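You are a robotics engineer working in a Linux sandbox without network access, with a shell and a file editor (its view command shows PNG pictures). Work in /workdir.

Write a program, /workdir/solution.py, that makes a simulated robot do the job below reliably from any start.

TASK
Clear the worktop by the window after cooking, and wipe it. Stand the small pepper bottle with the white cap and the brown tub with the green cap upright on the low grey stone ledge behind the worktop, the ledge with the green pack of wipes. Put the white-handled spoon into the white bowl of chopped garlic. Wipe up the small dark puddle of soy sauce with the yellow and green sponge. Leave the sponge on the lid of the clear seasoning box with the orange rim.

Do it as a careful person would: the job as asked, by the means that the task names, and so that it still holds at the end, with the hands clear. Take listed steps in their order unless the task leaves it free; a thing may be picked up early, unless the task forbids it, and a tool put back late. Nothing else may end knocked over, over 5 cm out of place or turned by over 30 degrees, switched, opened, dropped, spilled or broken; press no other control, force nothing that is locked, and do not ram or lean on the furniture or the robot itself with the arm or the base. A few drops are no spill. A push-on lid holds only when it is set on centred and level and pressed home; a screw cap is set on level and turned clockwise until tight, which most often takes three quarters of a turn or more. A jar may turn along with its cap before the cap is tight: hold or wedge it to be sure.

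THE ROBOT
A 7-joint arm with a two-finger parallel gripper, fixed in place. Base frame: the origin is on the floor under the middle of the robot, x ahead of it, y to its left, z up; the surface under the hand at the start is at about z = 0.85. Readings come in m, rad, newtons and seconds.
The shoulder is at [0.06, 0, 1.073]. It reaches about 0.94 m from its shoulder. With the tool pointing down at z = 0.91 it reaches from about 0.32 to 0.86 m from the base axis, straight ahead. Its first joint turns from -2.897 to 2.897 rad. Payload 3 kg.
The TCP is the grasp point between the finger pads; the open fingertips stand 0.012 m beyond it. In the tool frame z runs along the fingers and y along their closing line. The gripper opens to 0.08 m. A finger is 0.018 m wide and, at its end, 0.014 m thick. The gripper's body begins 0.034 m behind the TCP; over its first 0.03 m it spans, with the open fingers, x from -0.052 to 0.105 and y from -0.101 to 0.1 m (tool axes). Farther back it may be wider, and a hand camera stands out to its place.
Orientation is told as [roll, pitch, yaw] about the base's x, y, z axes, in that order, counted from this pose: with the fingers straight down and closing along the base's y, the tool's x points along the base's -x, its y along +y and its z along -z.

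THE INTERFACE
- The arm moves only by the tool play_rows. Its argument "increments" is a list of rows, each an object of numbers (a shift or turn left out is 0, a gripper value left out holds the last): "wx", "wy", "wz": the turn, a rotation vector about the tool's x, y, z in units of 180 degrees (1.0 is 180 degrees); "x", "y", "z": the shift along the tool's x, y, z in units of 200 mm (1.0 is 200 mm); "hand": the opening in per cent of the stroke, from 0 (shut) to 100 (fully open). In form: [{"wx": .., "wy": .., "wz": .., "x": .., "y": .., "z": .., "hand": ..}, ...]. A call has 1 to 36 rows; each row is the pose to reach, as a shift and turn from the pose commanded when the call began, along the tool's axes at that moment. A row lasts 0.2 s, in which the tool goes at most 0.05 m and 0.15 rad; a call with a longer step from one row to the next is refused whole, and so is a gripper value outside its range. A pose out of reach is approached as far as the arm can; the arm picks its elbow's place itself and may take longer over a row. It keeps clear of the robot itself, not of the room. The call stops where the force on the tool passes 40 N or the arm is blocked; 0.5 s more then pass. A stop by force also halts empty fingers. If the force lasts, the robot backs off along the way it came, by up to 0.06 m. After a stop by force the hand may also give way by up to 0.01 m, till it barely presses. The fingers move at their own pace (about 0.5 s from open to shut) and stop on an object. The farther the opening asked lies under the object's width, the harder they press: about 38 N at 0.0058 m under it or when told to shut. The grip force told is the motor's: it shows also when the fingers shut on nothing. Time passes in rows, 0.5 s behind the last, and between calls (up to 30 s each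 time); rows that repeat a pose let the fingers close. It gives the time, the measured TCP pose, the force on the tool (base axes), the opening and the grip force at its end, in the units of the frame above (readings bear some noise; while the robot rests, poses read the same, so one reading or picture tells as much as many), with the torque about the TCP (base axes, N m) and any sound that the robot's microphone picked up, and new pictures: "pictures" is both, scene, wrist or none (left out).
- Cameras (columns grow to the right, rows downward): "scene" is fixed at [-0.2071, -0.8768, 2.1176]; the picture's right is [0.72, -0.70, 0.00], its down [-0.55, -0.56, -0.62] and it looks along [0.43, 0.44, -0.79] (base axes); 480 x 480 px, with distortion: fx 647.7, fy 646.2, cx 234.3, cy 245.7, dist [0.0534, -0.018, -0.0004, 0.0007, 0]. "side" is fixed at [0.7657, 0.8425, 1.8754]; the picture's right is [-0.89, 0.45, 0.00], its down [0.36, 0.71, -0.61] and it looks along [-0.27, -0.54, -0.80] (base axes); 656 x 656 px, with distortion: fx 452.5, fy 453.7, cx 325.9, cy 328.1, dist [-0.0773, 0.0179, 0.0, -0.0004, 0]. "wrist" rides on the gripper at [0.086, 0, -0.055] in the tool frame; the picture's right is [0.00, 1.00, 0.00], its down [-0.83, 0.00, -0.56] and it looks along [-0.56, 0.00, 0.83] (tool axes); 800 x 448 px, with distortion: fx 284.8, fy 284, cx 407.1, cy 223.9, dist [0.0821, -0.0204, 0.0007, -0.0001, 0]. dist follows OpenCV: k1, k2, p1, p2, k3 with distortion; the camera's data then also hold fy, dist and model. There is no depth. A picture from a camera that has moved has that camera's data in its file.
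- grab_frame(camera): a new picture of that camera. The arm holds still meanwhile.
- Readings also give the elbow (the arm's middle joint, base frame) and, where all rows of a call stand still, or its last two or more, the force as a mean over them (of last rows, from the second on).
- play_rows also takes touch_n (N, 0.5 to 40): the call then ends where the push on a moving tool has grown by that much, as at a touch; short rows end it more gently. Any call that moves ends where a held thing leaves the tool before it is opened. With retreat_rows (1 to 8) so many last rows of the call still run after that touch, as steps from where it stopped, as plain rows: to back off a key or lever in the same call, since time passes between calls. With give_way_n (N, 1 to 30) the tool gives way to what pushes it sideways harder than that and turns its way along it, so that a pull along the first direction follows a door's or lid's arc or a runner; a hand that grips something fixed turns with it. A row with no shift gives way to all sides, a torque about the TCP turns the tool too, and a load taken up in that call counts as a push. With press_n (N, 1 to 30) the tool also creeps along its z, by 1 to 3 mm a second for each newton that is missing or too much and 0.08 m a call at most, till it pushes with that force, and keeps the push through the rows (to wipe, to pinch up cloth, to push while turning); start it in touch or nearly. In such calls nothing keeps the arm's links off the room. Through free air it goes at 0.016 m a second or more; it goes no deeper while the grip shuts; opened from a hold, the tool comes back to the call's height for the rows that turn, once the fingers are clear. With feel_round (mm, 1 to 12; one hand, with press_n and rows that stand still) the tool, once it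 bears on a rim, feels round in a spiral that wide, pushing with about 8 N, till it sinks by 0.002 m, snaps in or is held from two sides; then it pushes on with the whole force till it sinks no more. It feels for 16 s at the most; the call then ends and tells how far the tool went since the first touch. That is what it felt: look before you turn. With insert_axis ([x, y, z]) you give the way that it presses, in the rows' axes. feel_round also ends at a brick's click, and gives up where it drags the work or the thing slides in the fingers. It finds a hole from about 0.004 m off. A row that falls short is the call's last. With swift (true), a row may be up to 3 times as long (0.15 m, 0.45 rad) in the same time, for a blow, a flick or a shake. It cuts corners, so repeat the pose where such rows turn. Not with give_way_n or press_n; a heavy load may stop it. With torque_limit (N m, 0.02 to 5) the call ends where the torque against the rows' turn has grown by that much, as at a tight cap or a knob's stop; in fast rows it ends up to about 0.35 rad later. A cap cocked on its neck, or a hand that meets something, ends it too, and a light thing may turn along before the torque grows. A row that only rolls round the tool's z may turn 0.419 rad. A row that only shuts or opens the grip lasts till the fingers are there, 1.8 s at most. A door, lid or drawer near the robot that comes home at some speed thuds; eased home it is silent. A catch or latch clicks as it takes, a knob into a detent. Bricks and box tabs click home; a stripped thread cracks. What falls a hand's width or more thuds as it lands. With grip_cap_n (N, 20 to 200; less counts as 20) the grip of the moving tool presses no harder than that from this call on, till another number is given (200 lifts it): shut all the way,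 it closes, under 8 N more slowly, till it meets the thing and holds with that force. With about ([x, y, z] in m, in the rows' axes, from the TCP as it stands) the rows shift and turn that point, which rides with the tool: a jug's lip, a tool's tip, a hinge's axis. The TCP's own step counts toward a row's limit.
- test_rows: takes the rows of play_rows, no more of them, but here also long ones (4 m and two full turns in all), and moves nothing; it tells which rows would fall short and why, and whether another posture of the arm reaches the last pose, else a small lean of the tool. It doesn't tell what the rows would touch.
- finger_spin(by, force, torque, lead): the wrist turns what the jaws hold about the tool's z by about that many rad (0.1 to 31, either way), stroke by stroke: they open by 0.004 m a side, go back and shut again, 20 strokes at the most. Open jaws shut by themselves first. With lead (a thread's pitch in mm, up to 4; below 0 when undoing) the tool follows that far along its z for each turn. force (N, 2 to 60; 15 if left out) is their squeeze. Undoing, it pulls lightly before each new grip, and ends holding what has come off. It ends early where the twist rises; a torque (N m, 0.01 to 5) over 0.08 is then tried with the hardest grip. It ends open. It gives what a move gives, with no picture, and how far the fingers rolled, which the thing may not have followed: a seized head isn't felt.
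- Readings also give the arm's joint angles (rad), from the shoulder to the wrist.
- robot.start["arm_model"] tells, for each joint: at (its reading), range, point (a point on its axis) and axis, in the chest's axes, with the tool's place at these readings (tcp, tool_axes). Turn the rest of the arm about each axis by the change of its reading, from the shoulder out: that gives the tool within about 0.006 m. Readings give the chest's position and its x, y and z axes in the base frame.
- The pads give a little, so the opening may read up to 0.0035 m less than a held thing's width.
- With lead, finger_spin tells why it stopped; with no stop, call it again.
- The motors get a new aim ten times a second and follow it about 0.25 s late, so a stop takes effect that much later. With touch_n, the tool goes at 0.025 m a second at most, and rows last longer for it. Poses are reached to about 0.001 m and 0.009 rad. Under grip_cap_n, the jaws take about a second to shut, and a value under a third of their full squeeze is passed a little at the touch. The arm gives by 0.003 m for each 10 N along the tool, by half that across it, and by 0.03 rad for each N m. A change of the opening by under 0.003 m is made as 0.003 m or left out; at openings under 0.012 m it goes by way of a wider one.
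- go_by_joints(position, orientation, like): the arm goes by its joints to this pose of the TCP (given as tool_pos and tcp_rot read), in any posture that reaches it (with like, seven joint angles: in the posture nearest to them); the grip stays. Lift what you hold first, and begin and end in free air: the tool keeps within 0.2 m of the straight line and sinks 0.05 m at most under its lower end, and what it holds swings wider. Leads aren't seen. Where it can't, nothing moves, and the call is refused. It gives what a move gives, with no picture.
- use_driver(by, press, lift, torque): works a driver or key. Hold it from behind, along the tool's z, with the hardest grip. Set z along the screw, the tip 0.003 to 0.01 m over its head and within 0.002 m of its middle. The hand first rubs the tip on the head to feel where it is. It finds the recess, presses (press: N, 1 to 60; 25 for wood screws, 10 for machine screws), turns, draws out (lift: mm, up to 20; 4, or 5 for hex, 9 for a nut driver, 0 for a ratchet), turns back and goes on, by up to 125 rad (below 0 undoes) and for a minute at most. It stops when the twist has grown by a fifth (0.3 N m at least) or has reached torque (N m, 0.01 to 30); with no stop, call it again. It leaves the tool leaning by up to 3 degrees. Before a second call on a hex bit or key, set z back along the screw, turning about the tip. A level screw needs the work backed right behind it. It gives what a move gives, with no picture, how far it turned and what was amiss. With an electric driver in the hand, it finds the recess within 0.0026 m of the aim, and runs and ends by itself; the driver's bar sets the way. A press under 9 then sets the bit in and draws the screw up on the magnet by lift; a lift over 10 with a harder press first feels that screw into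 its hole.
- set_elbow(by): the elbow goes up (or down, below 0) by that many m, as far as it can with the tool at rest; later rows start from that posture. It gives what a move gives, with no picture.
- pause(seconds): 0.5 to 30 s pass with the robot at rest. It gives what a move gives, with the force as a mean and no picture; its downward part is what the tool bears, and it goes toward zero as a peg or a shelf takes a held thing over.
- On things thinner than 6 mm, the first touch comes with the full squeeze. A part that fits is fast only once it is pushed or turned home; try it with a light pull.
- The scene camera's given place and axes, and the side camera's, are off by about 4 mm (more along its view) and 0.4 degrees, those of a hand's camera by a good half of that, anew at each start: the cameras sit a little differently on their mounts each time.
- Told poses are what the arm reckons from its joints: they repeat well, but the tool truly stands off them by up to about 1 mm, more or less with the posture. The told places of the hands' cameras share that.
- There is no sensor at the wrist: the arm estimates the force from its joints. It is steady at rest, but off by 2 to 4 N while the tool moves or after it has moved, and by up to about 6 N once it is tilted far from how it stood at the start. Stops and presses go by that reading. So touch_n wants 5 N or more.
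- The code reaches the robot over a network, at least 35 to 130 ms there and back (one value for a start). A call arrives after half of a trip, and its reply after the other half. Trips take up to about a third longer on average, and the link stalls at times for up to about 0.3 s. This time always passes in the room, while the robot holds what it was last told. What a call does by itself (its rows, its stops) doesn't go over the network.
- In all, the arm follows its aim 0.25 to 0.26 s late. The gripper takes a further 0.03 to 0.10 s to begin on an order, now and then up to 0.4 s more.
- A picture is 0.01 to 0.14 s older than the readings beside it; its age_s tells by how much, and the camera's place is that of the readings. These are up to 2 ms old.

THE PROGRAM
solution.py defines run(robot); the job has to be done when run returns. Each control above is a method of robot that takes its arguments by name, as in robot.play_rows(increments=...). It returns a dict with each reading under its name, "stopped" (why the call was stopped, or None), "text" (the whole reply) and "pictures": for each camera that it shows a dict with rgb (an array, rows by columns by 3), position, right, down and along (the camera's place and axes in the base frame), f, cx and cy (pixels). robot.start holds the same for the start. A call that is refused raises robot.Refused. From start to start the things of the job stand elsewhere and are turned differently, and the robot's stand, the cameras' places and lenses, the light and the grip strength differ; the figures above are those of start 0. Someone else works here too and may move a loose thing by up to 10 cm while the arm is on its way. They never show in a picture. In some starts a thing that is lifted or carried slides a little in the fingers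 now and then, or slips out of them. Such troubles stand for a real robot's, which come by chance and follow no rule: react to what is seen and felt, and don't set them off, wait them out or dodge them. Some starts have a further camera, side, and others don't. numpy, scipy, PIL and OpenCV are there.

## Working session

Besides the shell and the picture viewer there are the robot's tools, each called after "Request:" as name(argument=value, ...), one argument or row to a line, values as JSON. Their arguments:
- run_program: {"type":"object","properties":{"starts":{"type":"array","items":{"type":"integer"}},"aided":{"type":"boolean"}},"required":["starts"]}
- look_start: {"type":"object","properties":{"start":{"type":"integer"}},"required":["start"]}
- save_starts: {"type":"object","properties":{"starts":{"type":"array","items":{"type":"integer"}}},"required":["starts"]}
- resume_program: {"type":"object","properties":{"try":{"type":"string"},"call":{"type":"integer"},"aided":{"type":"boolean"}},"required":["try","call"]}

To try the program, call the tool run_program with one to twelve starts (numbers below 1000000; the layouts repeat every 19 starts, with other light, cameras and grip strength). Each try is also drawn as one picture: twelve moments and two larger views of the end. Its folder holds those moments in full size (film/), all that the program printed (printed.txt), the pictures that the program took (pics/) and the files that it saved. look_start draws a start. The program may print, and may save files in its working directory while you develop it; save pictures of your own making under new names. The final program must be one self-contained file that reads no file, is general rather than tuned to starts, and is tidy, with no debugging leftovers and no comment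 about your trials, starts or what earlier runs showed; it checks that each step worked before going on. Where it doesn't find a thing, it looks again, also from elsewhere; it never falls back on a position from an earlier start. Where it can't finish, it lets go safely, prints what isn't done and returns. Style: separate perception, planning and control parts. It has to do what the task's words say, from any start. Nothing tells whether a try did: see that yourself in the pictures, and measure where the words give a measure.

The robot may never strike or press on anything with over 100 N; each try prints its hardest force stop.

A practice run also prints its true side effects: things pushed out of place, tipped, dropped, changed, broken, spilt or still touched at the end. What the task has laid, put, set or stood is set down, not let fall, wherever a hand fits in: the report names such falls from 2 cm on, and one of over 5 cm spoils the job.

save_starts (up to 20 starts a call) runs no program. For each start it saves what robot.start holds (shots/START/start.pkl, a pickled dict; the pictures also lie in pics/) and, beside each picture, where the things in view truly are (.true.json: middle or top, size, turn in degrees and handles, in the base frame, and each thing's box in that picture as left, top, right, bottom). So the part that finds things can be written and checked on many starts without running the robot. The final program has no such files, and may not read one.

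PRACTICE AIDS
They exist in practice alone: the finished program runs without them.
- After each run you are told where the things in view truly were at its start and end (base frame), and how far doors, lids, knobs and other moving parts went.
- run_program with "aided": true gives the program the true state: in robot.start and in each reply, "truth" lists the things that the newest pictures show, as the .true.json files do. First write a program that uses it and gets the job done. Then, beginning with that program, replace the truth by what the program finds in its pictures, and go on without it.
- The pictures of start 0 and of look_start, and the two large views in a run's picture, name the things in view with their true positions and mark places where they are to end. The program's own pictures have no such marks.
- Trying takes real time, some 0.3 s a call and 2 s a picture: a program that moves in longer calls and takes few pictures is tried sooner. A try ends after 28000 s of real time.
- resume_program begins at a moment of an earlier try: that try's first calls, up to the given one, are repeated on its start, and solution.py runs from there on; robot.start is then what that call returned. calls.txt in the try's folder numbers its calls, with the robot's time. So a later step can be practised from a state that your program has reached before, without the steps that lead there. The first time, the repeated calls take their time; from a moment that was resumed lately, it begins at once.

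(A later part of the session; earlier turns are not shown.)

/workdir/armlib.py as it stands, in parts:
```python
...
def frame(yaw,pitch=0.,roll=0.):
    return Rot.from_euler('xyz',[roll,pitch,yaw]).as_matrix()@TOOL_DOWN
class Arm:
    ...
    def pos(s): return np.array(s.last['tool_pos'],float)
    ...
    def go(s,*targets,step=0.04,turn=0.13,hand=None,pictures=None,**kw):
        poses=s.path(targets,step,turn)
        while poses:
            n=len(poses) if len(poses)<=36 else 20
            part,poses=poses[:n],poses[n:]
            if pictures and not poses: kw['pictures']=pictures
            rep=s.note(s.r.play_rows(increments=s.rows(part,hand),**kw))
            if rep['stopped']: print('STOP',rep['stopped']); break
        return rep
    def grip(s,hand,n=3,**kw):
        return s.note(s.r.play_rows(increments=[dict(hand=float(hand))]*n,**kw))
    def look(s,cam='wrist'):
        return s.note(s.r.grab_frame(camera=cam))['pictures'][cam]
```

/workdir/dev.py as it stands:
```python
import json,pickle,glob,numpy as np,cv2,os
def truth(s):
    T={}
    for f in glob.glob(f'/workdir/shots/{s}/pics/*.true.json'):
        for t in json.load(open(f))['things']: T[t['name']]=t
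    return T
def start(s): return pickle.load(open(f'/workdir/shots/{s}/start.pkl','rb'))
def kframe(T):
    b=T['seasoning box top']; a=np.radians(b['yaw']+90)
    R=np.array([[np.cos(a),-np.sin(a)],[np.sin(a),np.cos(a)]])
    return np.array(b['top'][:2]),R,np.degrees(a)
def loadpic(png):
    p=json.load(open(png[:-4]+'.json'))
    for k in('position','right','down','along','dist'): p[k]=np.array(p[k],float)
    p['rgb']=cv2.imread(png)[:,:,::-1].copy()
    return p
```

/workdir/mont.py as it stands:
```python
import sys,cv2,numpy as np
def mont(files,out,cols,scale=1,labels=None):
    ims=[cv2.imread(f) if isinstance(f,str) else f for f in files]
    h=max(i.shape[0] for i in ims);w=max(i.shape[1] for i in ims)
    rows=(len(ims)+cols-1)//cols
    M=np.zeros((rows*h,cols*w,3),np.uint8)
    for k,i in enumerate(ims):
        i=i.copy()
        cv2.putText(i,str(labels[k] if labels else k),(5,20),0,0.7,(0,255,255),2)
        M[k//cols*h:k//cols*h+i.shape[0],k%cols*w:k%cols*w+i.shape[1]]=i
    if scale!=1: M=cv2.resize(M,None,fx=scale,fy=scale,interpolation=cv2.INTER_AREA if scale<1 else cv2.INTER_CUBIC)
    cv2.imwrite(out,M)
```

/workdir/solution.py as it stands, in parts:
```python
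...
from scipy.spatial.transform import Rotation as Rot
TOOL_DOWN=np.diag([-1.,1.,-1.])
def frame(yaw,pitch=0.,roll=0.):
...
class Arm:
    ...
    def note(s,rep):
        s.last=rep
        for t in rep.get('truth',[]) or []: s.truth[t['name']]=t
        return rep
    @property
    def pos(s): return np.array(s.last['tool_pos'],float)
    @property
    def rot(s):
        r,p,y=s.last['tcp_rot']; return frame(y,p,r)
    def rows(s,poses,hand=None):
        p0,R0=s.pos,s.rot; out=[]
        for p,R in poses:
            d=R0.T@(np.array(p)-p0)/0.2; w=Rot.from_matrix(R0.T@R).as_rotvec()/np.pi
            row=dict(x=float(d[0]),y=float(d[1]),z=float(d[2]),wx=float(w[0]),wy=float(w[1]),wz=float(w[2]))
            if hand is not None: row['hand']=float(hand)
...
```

View /workdir/v/a.png

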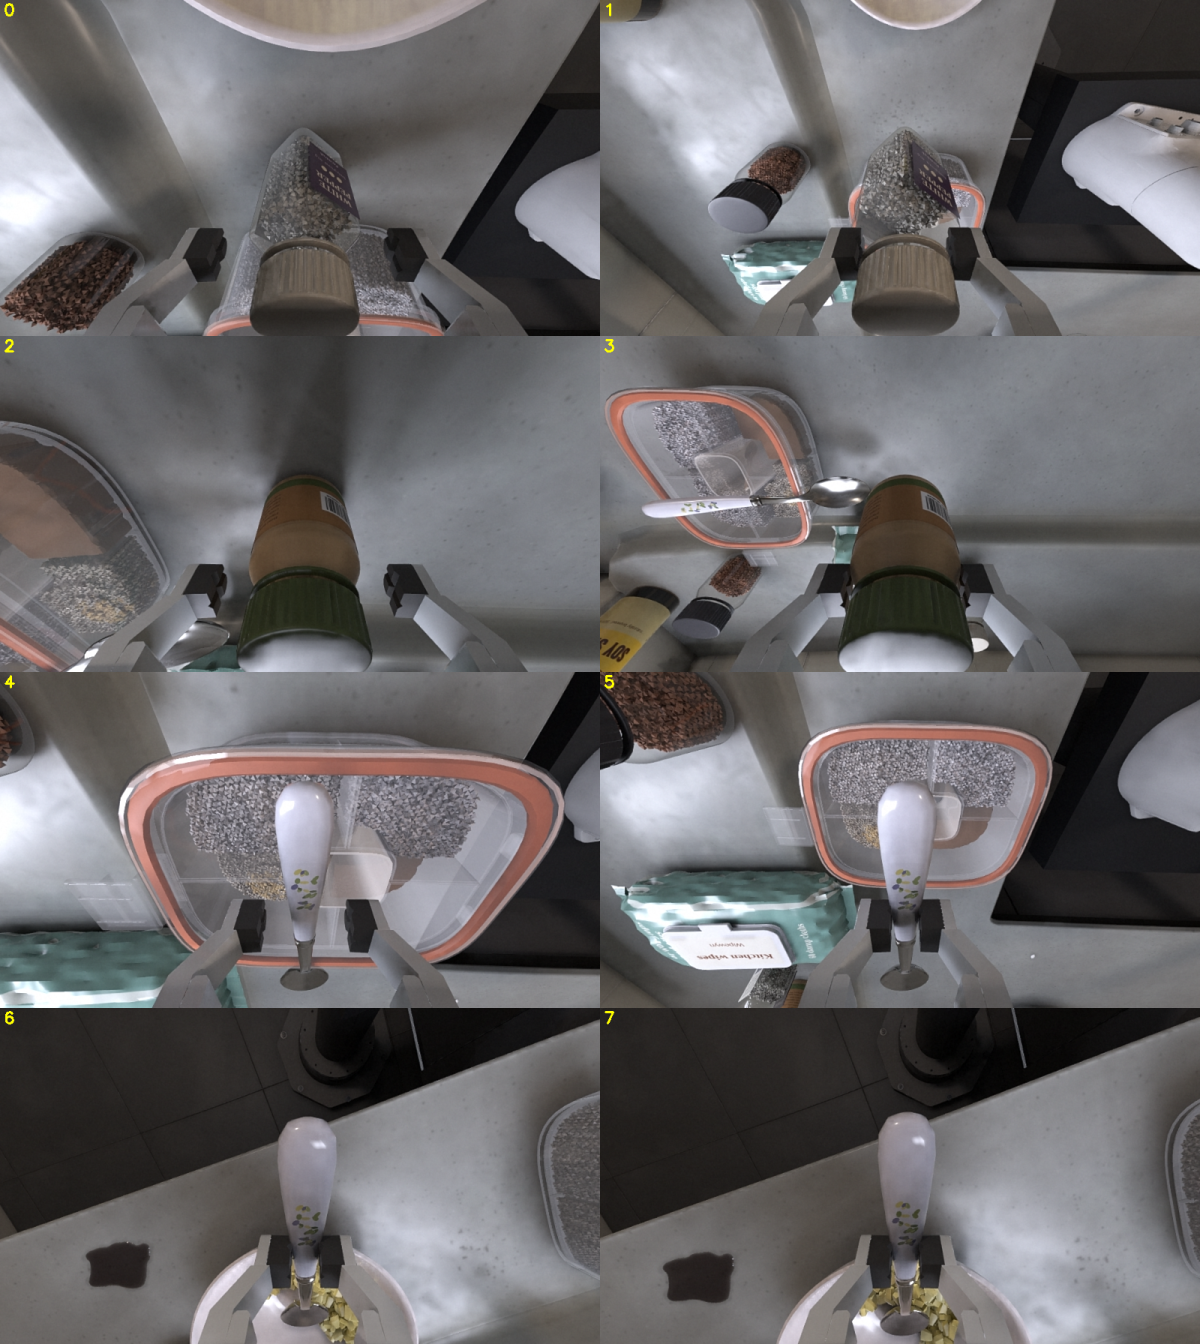

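View /workdir/v/b.png

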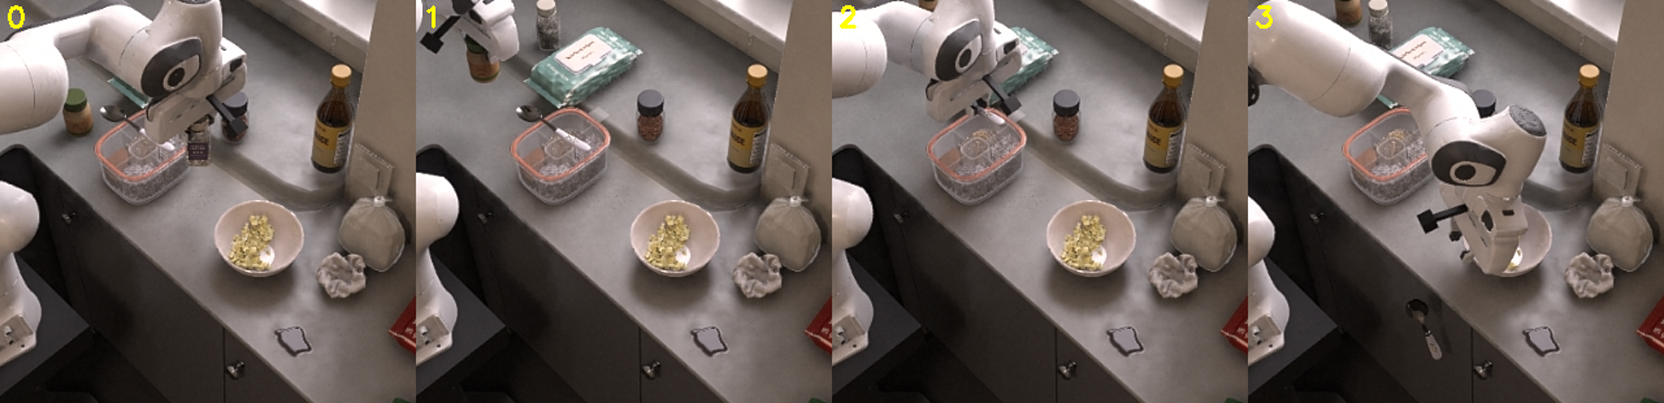

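```bash
cd /workdir; cat > geo.py <<'E'
import numpy as np,cv2
def Kmat(p): return np.array([[p['f'],0,p['cx']],[0,p.get('fy',p['f']),p['cy']],[0,0,1.]])
def Rcam(p): return np.array([p['right'],p['down'],p['along']],float)
def project(p,X):
    X=np.asarray(X,float); c=(X-p['position'])@Rcam(p).T
    z=np.maximum(c[...,2],1e-4); x=c[...,0]/z; y=c[...,1]/z
    k1,k2,p1,p2,k3=p['dist']; r2=np.minimum(x*x+y*y,3.5); g=1+k1*r2+k2*r2*r2+k3*r2**3
    return np.stack([p['f']*(x*g+2*p1*x*y+p2*(r2+2*x*x))+p['cx'],p['fy']*(y*g+p1*(r2+2*y*y)+2*p2*x*y)+p['cy']],-1)
def rays(p,uv):
    n=cv2.undistortPointsIter(np.asarray(uv,float).reshape(-1,1,2),Kmat(p),np.asarray(p['dist']),None,None,(3,30,1e-8)).reshape(-1,2)
    d=np.c_[n,np.ones(len(n))]@Rcam(p); return d/np.linalg.norm(d,axis=1,keepdims=True)
def onplane(p,uv,z):
    d=rays(p,uv); return p['position']+d*((z-p['position'][2])/d[:,2])[:,None]
def tri(ps,uvs):
    A=np.zeros((3,3));b=np.zeros(3)
    for p,uv in zip(ps,uvs):
        d=rays(p,[uv])[0]; M=np.eye(3)-np.outer(d,d); A+=M; b+=M@p['position']
    return np.linalg.solve(A,b)
def ortho(p,o,e1,e2,n1,n2,res):
    a=(np.arange(n1)-n1/2)*res; b=(np.arange(n2)-n2/2)*res
    X=np.asarray(o)+a[None,:,None]*np.asarray(e1)+b[:,None,None]*np.asarray(e2)
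    uv=project(p,X).astype(np.float32)
    return cv2.remap(p['rgb'],uv[...,0],uv[...,1],cv2.INTER_CUBIC)
E
cat armlib.py > solution.py; cat >> solution.py <<'E'
def run(robot):
    a=Arm(robot)
    b=a.truth['seasoning box top']; h=np.radians(b['yaw']+90); o=np.array(b['top'][:2])
    P=lambda c,z:[c[0],c[1],z]
    t=a.truth['white-handled spoon']; c=np.array(t['centre']); y=np.radians(t['yaw']); d=np.array([np.cos(y),np.sin(y),0])
    R=frame(y); g=c-0.035*d
    a.go((P(a.pos,1.1),None),(P(g,1.1),R),(P(g,1.02),R),hand=50,pictures='wrist')
    a.go((P(g,1.02),R),(P(g,0.947),R),step=0.015)
    a.grip(0,2)
    a.go((P(g,1.1),R),step=0.02)
    cam=robot.start['pictures']['scene']
    v=np.array(cam['along']); yy=np.arctan2(v[1],v[0])
    p=np.array([0.45,0.0,1.15]) if h==0 else np.array([0.4,0.2,1.15])
    a.go((p,frame(h)))
    for k in (0,1,2):
        r=a.go((p,frame(h+(-0.7,0,0.7)[k]))); a.look('scene'); a.look('side'); print(a.last['tool_pos'],a.last['tcp_rot'],a.truth['white-handled spoon'])
        print(a.r.pause(seconds=2)['text'])
E
python3 - <<'E'
from dev import *; from geo import *; from mont import *
ims=[]
for s,c in [(1,'scene'),(12,'scene'),(2,'scene'),(13,'scene'),(4,'side'),(7,'side')]:
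    p=start(s)['pictures'][c]; t=truth(s)['white-handled spoon']; y=np.radians(t['yaw']); d=np.array([np.cos(y),np.sin(y),0])
    im=ortho(p,[*t['centre'][:2],0.932],d,[0,0,-1],600,250,0.0004)[:,:,::-1].copy()
    for z in range(-2,3): cv2.line(im,(0,125+25*z),(600,125+25*z),(0,255,255) if z else (0,0,255),1) if z%2==0 else None
    ims.append(im)
mont(ims,'v/a.png',2,labels=['1 t12','12 t11','2','13','4','7'])
E
```

```text
(no output)
```

View /workdir/v/a.png

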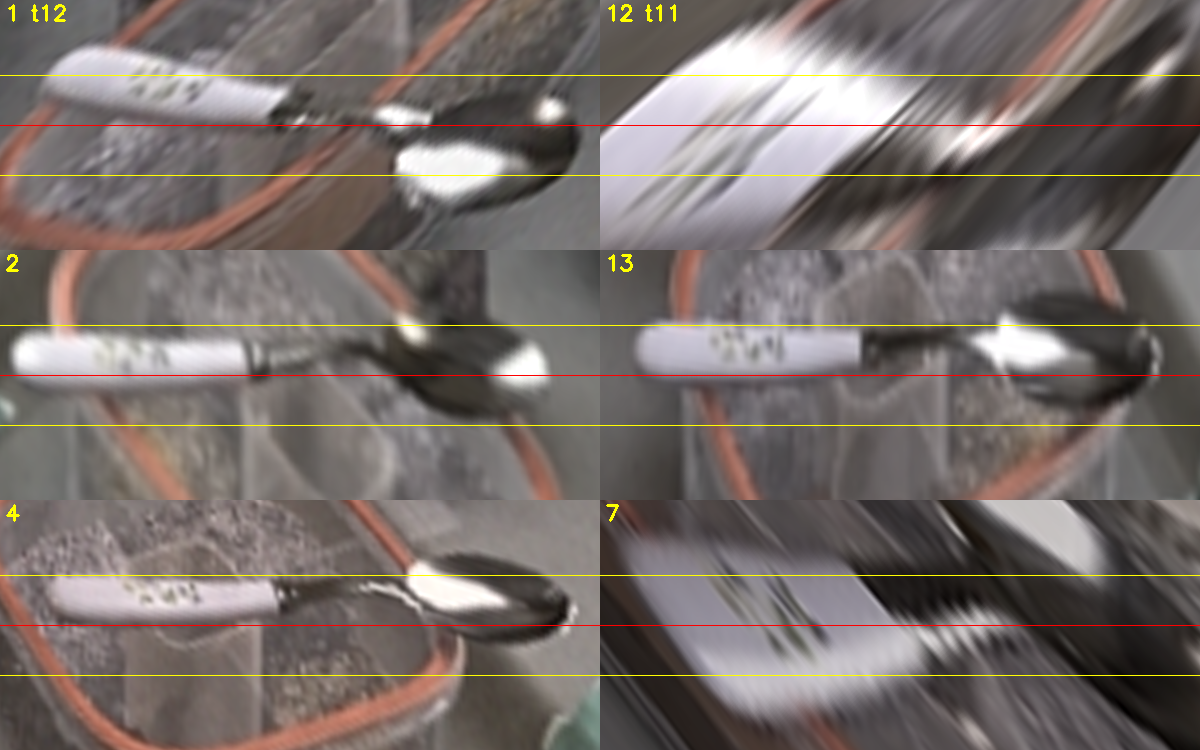

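```bash
cd /workdir; cat armlib.py geo.py > solution.py; cat >> solution.py <<'E'
from scipy import ndimage as ndi
def puddle(p,c,e1,e2):
    im=ortho(p,[c[0],c[1],0.85],e1,e2,160,240,0.001).astype(np.float32).mean(2)
    m=im<0.68*np.median(im)
    m=ndi.binary_fill_holes(ndi.binary_opening(m,iterations=2))
    L,n=ndi.label(m); best=None
    for i in range(1,n+1):
        ys,xs=np.nonzero(L==i)
        if xs.min()==0 or ys.min()==0 or xs.max()==159 or ys.max()==239: continue
        if best is None or len(xs)>len(best[0]): best=(xs,ys)
    if best is None: return None
    xs,ys=best; print('puddle area',len(xs),np.ptp(xs),np.ptp(ys))
    return np.array([c[0],c[1],0.85])+(xs.mean()-80)*0.001*np.array(e1)+(ys.mean()-120)*0.001*np.array(e2)
def run(robot):
    a=Arm(robot)
    b=a.truth['seasoning box top']; h=np.radians(b['yaw']+90); o=np.array(b['top'][:2])
    K=lambda u,v,z: np.array([o[0]+u*np.cos(h)-v*np.sin(h),o[1]+u*np.sin(h)+v*np.cos(h),z])
    U=K(1,0,0)-K(0,0,0); V=K(0,1,0)-K(0,0,0)
    def st(m):
        r=a.last; print(m,r['t'],r['tool_pos'],'F',r['contact_force'],'w',r['grip_width'],r['grip_force'],(r['stopped'] or '')[:60])
    def T(n): 
        t=a.truth[n]; print('   T',n[:12],t.get('centre'),t.get('yaw'),t.get('tilt'),t.get('foot_top_z'),t.get('top_z')); return t
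    P=lambda c,z:[c[0],c[1],z]
    def near(y,p):
        m=np.arctan2(p[1],p[0])+0.78; return m+(y-m+np.pi)%(2*np.pi)-np.pi
    def turn(p,y,**kw):
        y0=near(a.last['tcp_rot'][2],a.pos); y=near(y,p); p0=a.pos
        return a.go(*[(p0+(np.array(p)-p0)*k/4,frame(y0+(y-y0)*k/4)) for k in range(1,5)],**kw)
    for n,zg,spot in [('white pepper bottle',0.934,(0.2,0.015)),('chicken powder tub',0.917,(0.2,0.28))]:
        c=T(n)['centre']; R=frame(h+(np.pi/2 if 'pepper' in n else 0))
        a.go((P(a.pos,1.12),None),(P(c,1.12),R),(P(c,1.04),R),hand=100,pictures='wrist')
        c=T(n)['centre']
        a.go((P(c,1.04),R),(P(c,zg),R),step=0.02,pictures='wrist'); st('down'); T(n)
        a.grip(0,2); st('shut')
        a.go((P(c,1.08),R),step=0.02,pictures='wrist'); st('lift'); T(n)
        s=K(*spot,0)
        a.go((P(s,1.08),frame(h)),(P(s,zg+0.035+0.025),frame(h)),step=0.03,pictures='wrist'); st('over'); T(n)
        a.go((P(s,zg+0.035-0.01),None),step=0.004,touch_n=6); st('touch')
        a.grip(100,2); st('open')
        a.go((P(s,1.07),None),pictures='wrist'); T(n)
    n='white-handled spoon'
    t=T(n); c=np.array(t['centre']); y=np.radians(t['yaw']); d=np.array([np.cos(y),np.sin(y),0])
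    R=frame(y); g=c-0.045*d
    a.go((P(a.pos,1.1),None)); turn(P(g,1.1),y,pictures='wrist'); a.go((P(g,1.02),R),hand=50,pictures='wrist'); t=T(n)
    c=np.array(t['centre']); y=np.radians(t['yaw']); d=np.array([np.cos(y),np.sin(y),0]); R=frame(y); g=c-0.045*d; t0=np.radians(t['tilt'])
    a.go((P(g,1.02),R),(P(g,0.947),R),step=0.015,pictures='wrist'); st('down'); T(n)
    a.grip(0,2); st('shut')
    a.go((P(g,1.03),R),step=0.02,pictures='wrist'); st('lift'); T(n)
    c=np.array(T('white bowl')['centre'])
    yy=h+np.radians(-75); d=np.array([np.cos(yy),np.sin(yy),0]); tilt=np.radians(17)
    R=frame(yy,tilt-t0)
    tip=c+0.052*d; tip[2]=0.888
    g=tip-0.15*(d*np.cos(tilt)-np.array([0,0,np.sin(tilt)]))+np.array([0,0,0.007])
    turn(P(g,1.04),yy); a.go((P(g,1.02),R),pictures='wrist'); T(n);T('white bowl')
    a.go((g+[0,0,0.01],R),step=0.02); 
    a.go((g,R),step=0.004,touch_n=6,pictures='wrist'); T(n);st('in')
    a.grip(40,3,pictures='wrist'); T(n); st('open')
    a.go((P(g,1.1),R),pictures='wrist'); t=T(n); print('rel',np.array(t['centre'])-T('white bowl')['centre'])
    p=turn(K(-0.06,-0.48,1.08),h,pictures='wrist')['pictures']['wrist']
    q=puddle(p,K(-0.07,-0.48,0),U,V); print('puddle',q,(q[:2]-o)@U[:2],(q[:2]-o)@V[:2])
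    n='sponge'
    c=T(n)['centre']; a.go((P(c,1.08),None),pictures='wrist')
    t=T(n); c=np.array(t['centre']); k=np.array(t['corners'])[:,:2]; e=max([k[1]-k[0],k[2]-k[1]],key=np.linalg.norm); y=np.arctan2(e[1],e[0])
    y=h+(y-h+np.pi/4)%np.pi-np.pi/4; R=frame(y)
    turn(P(c,1.08),y); a.go((P(c,0.98),R),hand=100,pictures='wrist'); T(n)
    a.go((P(c,0.873),R),step=0.02); st('down')
    a.grip(50,3); st('shut')
    a.go((P(c,0.97),R),step=0.02,pictures='wrist'); st('lift'); T(n)
    R=frame(h+np.pi/2)
    for k in range(3):
        s=q-0.08*V
        turn(P(s,0.97),h+np.pi/2); a.go((P(s,0.88),R),step=0.02)
        a.go((P(s,0.865),R),step=0.003,touch_n=5); st('touch'); z=a.pos[2]
        a.go((P(q+0.03*V,z),R),step=0.01,press_n=6,pictures='wrist'); st('wiped'); T(n)
        a.go((P(a.pos,0.97),R),(P(q,1.0),R),step=0.02)
        turn(P(q+0.05*U,1.03),h,pictures='wrist'); T(n)
    turn(K(0,0,1.04),h); a.go((K(0,0,0.97),None),step=0.02); a.go((K(0,0,0.945),None),step=0.003,touch_n=5); st('touch')
    a.grip(100,3); a.go((K(0,0,1.1),None),step=0.02,pictures='wrist'); T(n)
E
sed -i "s/if rep\['stopped'\]: print('STOP',rep\['stopped'\]); break/if rep['stopped']: break/" solution.py armlib.py
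```

```text
(no output)
```

Request:
run_program(
  starts=[0,5],
  aided=true,
)

```text
start 0: the program ran to its end; ended at 133 s after 58 calls; force stops 0; side effects: none; picture: runs/005_start0/film.png
truly, at the start (base frame, m): white pepper bottle middle [0.45, -0.131, 0.903], turned -42.0 degrees; stone ledge top [0.74, 0.23, 0.885], turned -90.0 degrees; chicken powder tub middle [0.411, 0.188, 0.895], turned 97.0 degrees; white-handled spoon middle [0.448, 0.044, 0.934], turned 91.0 degrees; white bowl middle [0.442, -0.291, 0.884], turned -80.0 degrees; sponge middle [0.377, -0.697, 0.866]; seasoning box top top [0.436, 0.006, 0.932], turned -90.0 degrees; lid middle [0.411, 0.188, 0.935], turned 97.0 degrees; wipes pack lid middle [0.622, 0.146, 0.951], turned to -0.0 degrees (shut 0.0, open 150.0); wipes lid frame middle [0.622, 0.147, 0.947], turned -90.0 degrees; seasoning box lid middle [0.436, 0.006, 0.93], turned to -0.0 degrees (shut 0.0, open 105.0); seasoning box clasp middle [0.534, 0.006, 0.935], turned to 88.0 degrees (shut 0.0, open 90.0); kitchen wipes pack middle [0.62, 0.147, 0.915]; pepper cup middle [0.393, 0.036, 0.889], turned -90.0 degrees; stock cup middle [0.472, 0.036, 0.889], turned -90.0 degrees; little plastic spoon middle [0.431, 0.006, 0.886], turned -142.0 degrees
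truly, at the end (base frame, m): white pepper bottle middle [0.636, 0.021, 0.938], turned -135.0 degrees; stone ledge top [0.74, 0.23, 0.885], turned -90.0 degrees; chicken powder tub middle [0.636, 0.287, 0.93], turned 97.0 degrees; white-handled spoon middle [0.429, -0.243, 0.912], turned -76.0 degrees; white bowl middle [0.442, -0.291, 0.884], turned -80.0 degrees; sponge middle [0.436, 0.005, 0.949]; seasoning box top top [0.436, 0.006, 0.932], turned -90.0 degrees; seasoning box lid middle [0.436, 0.006, 0.93], turned to -0.0 degrees (shut 0.0, open 105.0); seasoning box clasp middle [0.534, 0.006, 0.935], turned to 88.0 degrees (shut 0.0, open 90.0); lid middle [0.603, -0.067, 0.973], turned -90.0 degrees; seasoning box middle [0.439, 0.006, 0.889], turned -90.0 degrees; stock cup middle [0.472, 0.036, 0.889], turned -90.0 degrees; sugar cup middle [0.472, -0.026, 0.889], turned -90.0 degrees; pepper cup middle [0.393, 0.036, 0.889], turned -90.0 degrees; salt cup middle [0.393, -0.026, 0.889], turned -90.0 degrees; lid middle [0.636, 0.021, 0.986], turned -135.0 degrees
truly, parts that move: wipes pack lid turns from 0 (shut) to 150 (open) degrees: -0 at the start, -0 to -0 on the way, -0 at the end; seasoning box lid turns from 0 (shut) to 105 (open) degrees: -0 at the start, -0 to -0 on the way, -0 at the end; seasoning box clasp turns from 0 (shut) to 90 (open) degrees: 88 at the start, 88 to 88 on the way, 88 at the end; light switch rocker turns from -7 (shut) to 7 (open) degrees: 7 at the start, 7 to 7 on the way, 7 at the end; narrow cupboard door turns from 0 (shut) to 108 (open) degrees: 0 at the start, 0 to 0 on the way, 0 at the end
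t 45.7 [0.4483, -0.0007, 0.947] F [0.4, 1.3, -0.2] w 0.0142 38.1 
lift 47.3 [0.4487, -0.0007, 1.0299] F [0.1, 2.5, -0.8] w 0.0142 37.9 
   T white-handle [0.449, 0.044, 1.017] 90.0 11 [0.989, 1.045] None
   T white bowl [0.442, -0.291, 0.884] -80.0 0 [0.85, 0.918] None
   T white-handle [0.429, -0.245, 1.003] -76.0 17 [0.965, 1.041] None
   T white bowl [0.442, -0.291, 0.884] -80.0 0 [0.85, 0.918] None
   T white-handle [0.429, -0.244, 0.921] -75.0 17 [0.882, 0.96] None
in 56.2 [0.4183, -0.2028, 0.9389] F [1.0, 0.0, -0.4] w 0.0142 37.9 
   T white-handle [0.429, -0.243, 0.912] -76.0 27 [0.856, 0.968] None
open 57.7 [0.4182, -0.2028, 0.9389] F [1.2, 0.1, 0.0] w 0.0323 0.1 
   T white-handle [0.429, -0.243, 0.912] -76.0 27 [0.856, 0.968] None
   T white bowl [0.442, -0.291, 0.884] -80.0 0 [0.85, 0.918] None
rel [-0.013  0.048  0.028]
puddle area 2066 48 65
puddle [ 0.36254114 -0.45436544  0.85      ] -0.073458857696031 -0.460365440464666
   T sponge [0.377, -0.697, 0.866] None None None 0.882
   T sponge [0.377, -0.697, 0.866] None None None 0.882
   T sponge [0.377, -0.697, 0.866] None None None 0.882
down 71.5 [0.3759, -0.6968, 0.8725] F [0.5, 0.3, -0.5] w 0.0795 0.0 
shut 72.9 [0.3758, -0.6967, 0.8734] F [1.2, 0.8, -0.3] w 0.0416 6.9 
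lift 74.5 [0.3774, -0.6973, 0.9692] F [0.0, 2.2, -3.3] w 0.0413 6.4 
   T sponge [0.378, -0.698, 0.961] None None None 0.978
touch 80.2 [0.3636, -0.5348, 0.8717] F [1.5, 0.6, 0.3] w 0.0416 7.4 stopped in row 5: the force on the tool changed by as much a
wiped 83.3 [0.3615, -0.4257, 0.8684] F [3.2, -1.7, 5.9] w 0.0416 7.4 
   T sponge [0.362, -0.428, 0.866] None None None 0.884
   T sponge [0.413, -0.454, 1.022] None None None 1.039
touch 96.7 [0.3631, -0.5349, 0.8712] F [2.0, 1.0, 0.1] w 0.0416 7.0 stopped in row 5: the force on the tool changed by as much a
wiped 99.7 [0.3623, -0.4256, 0.868] F [2.5, -2.9, 5.6] w 0.0416 7.0 
   T sponge [0.363, -0.428, 0.866] None None None 0.884
   T sponge [0.413, -0.455, 1.021] None None None 1.038
touch 113.2 [0.3631, -0.5351, 0.8727] F [2.0, 2.3, 0.9] w 0.0413 6.7 stopped in row 5: the force on the tool changed by as much a
wiped 116.2 [0.3624, -0.4257, 0.8683] F [1.9, -3.8, 4.8] w 0.0416 7.4 
   T sponge [0.363, -0.428, 0.866] None None None 0.884
   T sponge [0.412, -0.454, 1.022] None None None 1.039
touch 129.2 [0.4367, 0.0055, 0.954] F [-0.2, -0.3, 2.2] w 0.0416 6.8 stopped in row 8: the force on the tool changed by as much a
   T sponge [0.436, 0.005, 0.949] None None None 0.964

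start 5: the program ran to its end; ended at 129 s after 58 calls; force stops 0; side effects: none; picture: runs/005_start5/film.png
truly, at the start (base frame, m): white pepper bottle middle [0.362, 0.277, 0.903], turned 49.0 degrees; stone ledge top [0.325, 0.721, 0.885], turned -45.0 degrees; chicken powder tub middle [0.156, 0.445, 0.895], turned -41.0 degrees; white-handled spoon middle [0.26, 0.365, 0.94], turned 79.0 degrees; white bowl middle [0.461, 0.154, 0.884], turned 13.0 degrees; sponge middle [0.624, -0.112, 0.866]; seasoning box top top [0.268, 0.348, 0.932], turned -45.0 degrees; lid middle [0.362, 0.277, 0.951], turned 49.0 degrees; lid middle [0.621, 0.344, 1.111], turned -80.0 degrees; lid middle [0.438, 0.415, 0.973], turned -45.0 degrees; seasoning box lid middle [0.268, 0.348, 0.93], turned to -0.0 degrees (shut 0.0, open 105.0); seasoning box clasp middle [0.338, 0.418, 0.935], turned to 88.0 degrees (shut 0.0, open 90.0); five-spice jar middle [0.438, 0.415, 0.933], turned -45.0 degrees; soy sauce bottle middle [0.621, 0.344, 1.001], turned -80.0 degrees; salt cup middle [0.261, 0.295, 0.889], turned -45.0 degrees; sugar cup middle [0.317, 0.351, 0.889], turned -45.0 degrees
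truly, at the end (base frame, m): white pepper bottle middle [0.4, 0.499, 0.938], turned -38.0 degrees; stone ledge top [0.325, 0.721, 0.885], turned -45.0 degrees; chicken powder tub middle [0.212, 0.686, 0.93], turned -37.0 degrees; white-handled spoon middle [0.417, 0.176, 0.913], turned -36.0 degrees; white bowl middle [0.461, 0.154, 0.884], turned 13.0 degrees; sponge middle [0.268, 0.348, 0.949]; seasoning box top top [0.268, 0.348, 0.932], turned -45.0 degrees; seasoning box lid middle [0.268, 0.348, 0.93], turned to -0.0 degrees (shut 0.0, open 105.0); seasoning box clasp middle [0.338, 0.418, 0.935], turned to 88.0 degrees (shut 0.0, open 90.0); little plastic spoon middle [0.265, 0.344, 0.886], turned -97.0 degrees; lid middle [0.438, 0.415, 0.973], turned -45.0 degrees; seasoning box middle [0.27, 0.35, 0.889], turned -45.0 degrees; sugar cup middle [0.317, 0.351, 0.889], turned -45.0 degrees; salt cup middle [0.261, 0.295, 0.889], turned -45.0 degrees; stock cup middle [0.273, 0.395, 0.889], turned -45.0 degrees; pepper cup middle [0.217, 0.339, 0.889], turned -45.0 degrees
truly, parts that move: seasoning box lid turns from 0 (shut) to 105 (open) degrees: -0 at the start, -0 to -0 on the way, -0 at the end; seasoning box clasp turns from 0 (shut) to 90 (open) degrees: 88 at the start, 88 to 88 on the way, 88 at the end; wipes pack lid turns from 0 (shut) to 150 (open) degrees: -0 at the start, -0 to -0 on the way, -0 at the end; light switch rocker turns from -7 (shut) to 7 (open) degrees: 7 at the start, 7 to 7 on the way, 7 at the end; narrow cupboard door turns from 0 (shut) to 108 (open) degrees: 0 at the start, 0 to 0 on the way, 0 at the end
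0 0 [0.932, 0.947] None
shut 44.8 [0.2503, 0.3208, 0.9474] F [1.3, 1.3, 1.4] w 0.0139 38.9 
lift 46.4 [0.2524, 0.3215, 1.0308] F [-0.2, 1.2, 0.1] w 0.0139 38.6 
   T white-handle [0.262, 0.365, 1.023] 79.0 3 [1.013, 1.033] None
   T white bowl [0.461, 0.154, 0.884] 13.0 0 [0.85, 0.918] None
   T white-handle [0.418, 0.179, 0.999] -30.0 18 [0.96, 1.038] None
   T white bowl [0.461, 0.154, 0.884] 13.0 0 [0.85, 0.918] None
   T white-handle [0.417, 0.178, 0.918] -30.0 17 [0.879, 0.957] None
in 54.2 [0.3806, 0.1996, 0.9385] F [1.2, 1.1, 1.0] w 0.0139 39.4 
   T white-handle [0.417, 0.176, 0.913] -36.0 24 [0.863, 0.963] None
open 55.4 [0.3806, 0.1996, 0.9385] F [1.1, 1.1, 1.4] w 0.0317 0.0 
   T white-handle [0.417, 0.176, 0.913] -36.0 24 [0.863, 0.963] None
   T white bowl [0.461, 0.154, 0.884] 13.0 0 [0.85, 0.918] None
rel [-0.044  0.022  0.029]
puddle area 2046 49 64
puddle [ 0.54083332 -0.02925978  0.85      ] -0.07384066471163238 -0.4596852394916911
   T sponge [0.624, -0.112, 0.866] None None None 0.882
   T sponge [0.624, -0.112, 0.866] None None None 0.882
   T sponge [0.624, -0.112, 0.866] None None None 0.882
down 68.5 [0.623, -0.112, 0.8733] F [0.3, 1.1, 0.0] w 0.0796 0.0 
shut 69.9 [0.623, -0.1118, 0.8738] F [0.4, 1.0, 1.2] w 0.0414 7.2 
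lift 71.5 [0.6237, -0.1114, 0.9692] F [0.9, 1.6, 0.1] w 0.0414 7.0 
   T sponge [0.623, -0.113, 0.961] None None None 0.977
touch 76.3 [0.5975, -0.0855, 0.8723] F [0.8, 0.5, 3.3] w 0.0414 7.2 stopped in row 5: the force on the tool changed by as much a
wiped 79.1 [0.5198, -0.0089, 0.8699] F [2.6, -0.9, 6.2] w 0.0414 7.0 
   T sponge [0.521, -0.011, 0.866] None None None 0.883
   T sponge [0.576, 0.005, 1.022] None None None 1.039
touch 92.6 [0.5984, -0.0861, 0.872] F [-0.2, 0.9, 0.7] w 0.0414 7.0 stopped in row 5: the force on the tool changed by as much a
wiped 95.8 [0.5191, -0.008, 0.8696] F [4.1, 0.1, 5.6] w 0.0414 7.2 
   T sponge [0.52, -0.01, 0.866] None None None 0.884
   T sponge [0.575, 0.005, 1.022] None None None 1.038
touch 109.4 [0.5979, -0.0859, 0.872] F [0.7, 1.2, 1.1] w 0.0414 7.0 stopped in row 6: the force on the tool changed by as much a
wiped 112.5 [0.5203, -0.0087, 0.8695] F [2.2, -1.9, 5.6] w 0.0414 6.8 
   T sponge [0.521, -0.01, 0.866] None None None 0.884
   T sponge [0.575, 0.005, 1.022] None None None 1.039
touch 125.7 [0.2684, 0.3485, 0.9542] F [-0.7, 0.0, 2.8] w 0.0414 7.4 stopped in row 8: the force on the tool changed by as much a
   T sponge [0.268, 0.348, 0.949] None None None 0.964
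```

```bash
cd /workdir; python3 -c "
from mont import *
import glob
f=sorted(glob.glob('runs/005_start0/pics/*wrist.png'))
print(len(f))
g=sorted(glob.glob('runs/005_start5/pics/*wrist.png'))
mont([f[i] for i in (-15,-13,-12,-8,-7,-6,-4,-2,-1)]+[g[-12],g[-6],g[-2]],'v/a.png',3,0.7)
"
```

```text
30
```

View /workdir/v/a.png

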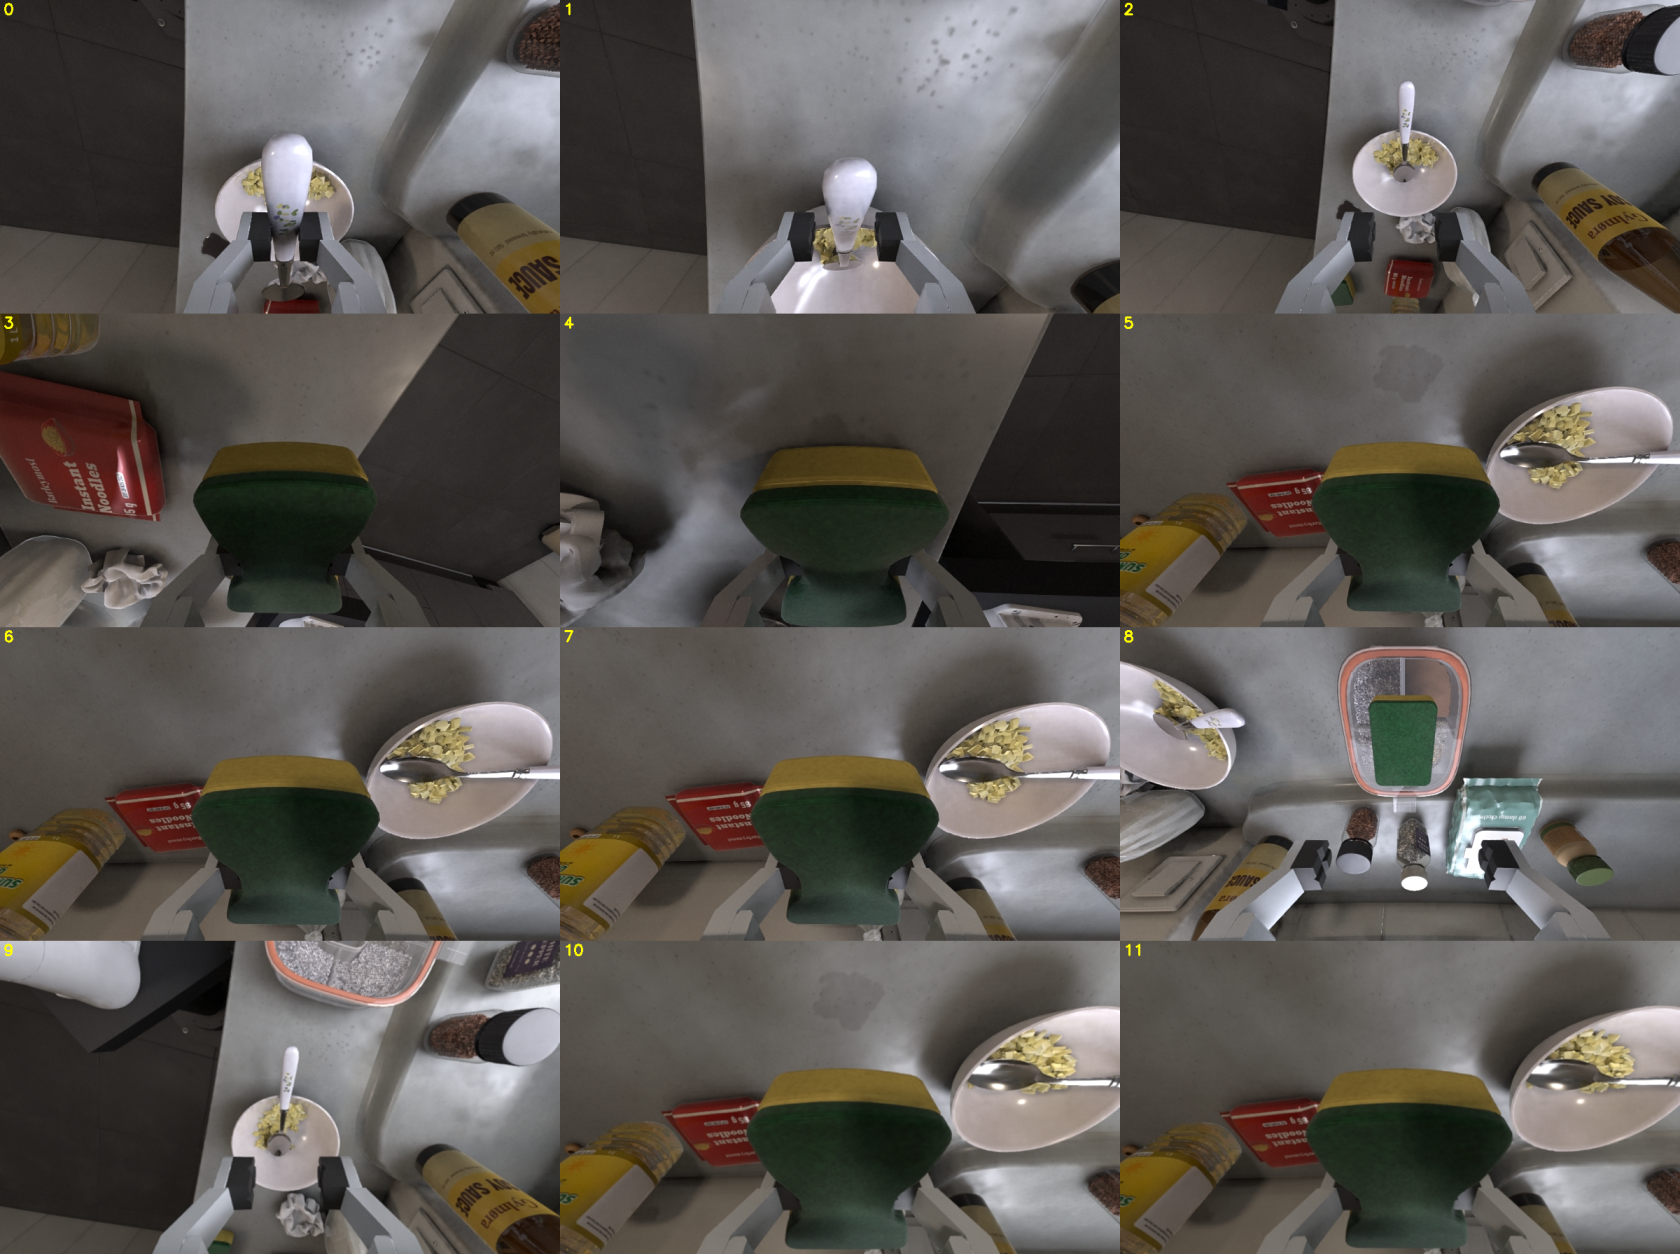

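View /workdir/runs/005_start5/film.png

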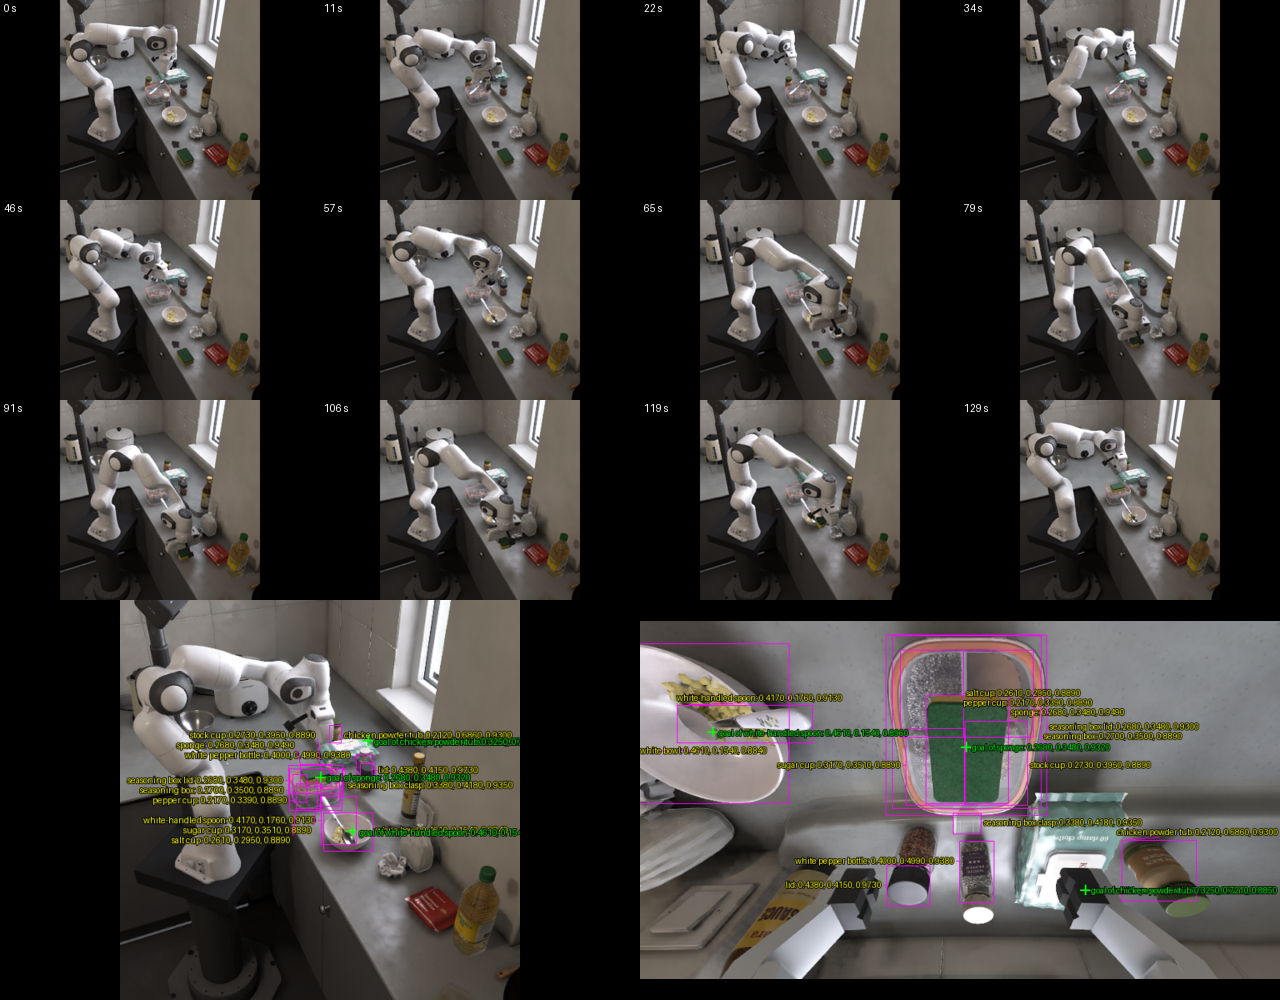

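```bash
cd /workdir; python3 - <<'E'
s=open('solution.py').read()
s=s.replace("TOOL_DOWN=np.diag","LOG=open('log.txt','w')\ndef print(*a):\n    LOG.write(' '.join(map(str,a))+'\\n'); LOG.flush()\nimport json\nTOOL_DOWN=np.diag",1)
s=s.replace("""        for t in rep.get('truth',[]) or []: s.truth[t['name']]=t
""","""        for t in rep.get('truth',[]) or []:
            o=s.truth.get(t['name'])
            if o and 'centre' in o and 'lid' not in t['name'] and np.linalg.norm(np.array(o['centre'])-t['centre'])>0.003 and np.linalg.norm(np.array(t['centre'])-rep['tool_pos'])>0.06: print('   MOVED',rep['t'],t['name'],o['centre'],t['centre'],t.get('tilt'),'hand',rep['tool_pos'])
            s.truth[t['name']]=t
        if rep.get('pictures'):
            with open('truth.jsonl','a') as f: f.write(json.dumps(dict(t=rep['t'],cams={c:np.array(p['position']).tolist() for c,p in rep['pictures'].items()},w=rep['grip_width'],pos=list(rep['tool_pos']),rot=list(rep['tcp_rot']),truth=rep.get('truth')))+'\\n')
        if rep['stopped'] and 'as much as was asked' not in rep['stopped']: print('   STOP',rep['t'],rep['tool_pos'],rep['stopped'])
        for l in rep['text'].split('\\n'):
            if 'sound' in l or 'heard' in l: print('   SOUND',rep['t'],l)
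""")
s=s.replace("""    for n,zg,spot in [""","""    az=np.arctan2(o[1],o[0])
    a.go((P(a.pos,1.25),None))
    for da in (0.5,0.25,0,-0.25,-0.5,-0.75,-1.0):
        y=az+da; turn([0.42*np.cos(y),0.42*np.sin(y),1.25],y*0.5+h*0.5,pictures='wrist')
    turn([0.42*np.cos(az),0.42*np.sin(az),1.2],h)
    for n,zg,spot in [""")
s=s.replace("for k in range(3):\n        s=q","for k in range(2):\n        s=q").replace("tip=c+0.052*d; tip[2]=0.888","tip=c+0.060*d; tip[2]=0.882").replace("tilt=np.radians(17)","tilt=np.radians(19)")
open('solution.py','w').write(s)
E
```

```text
(no output)
```

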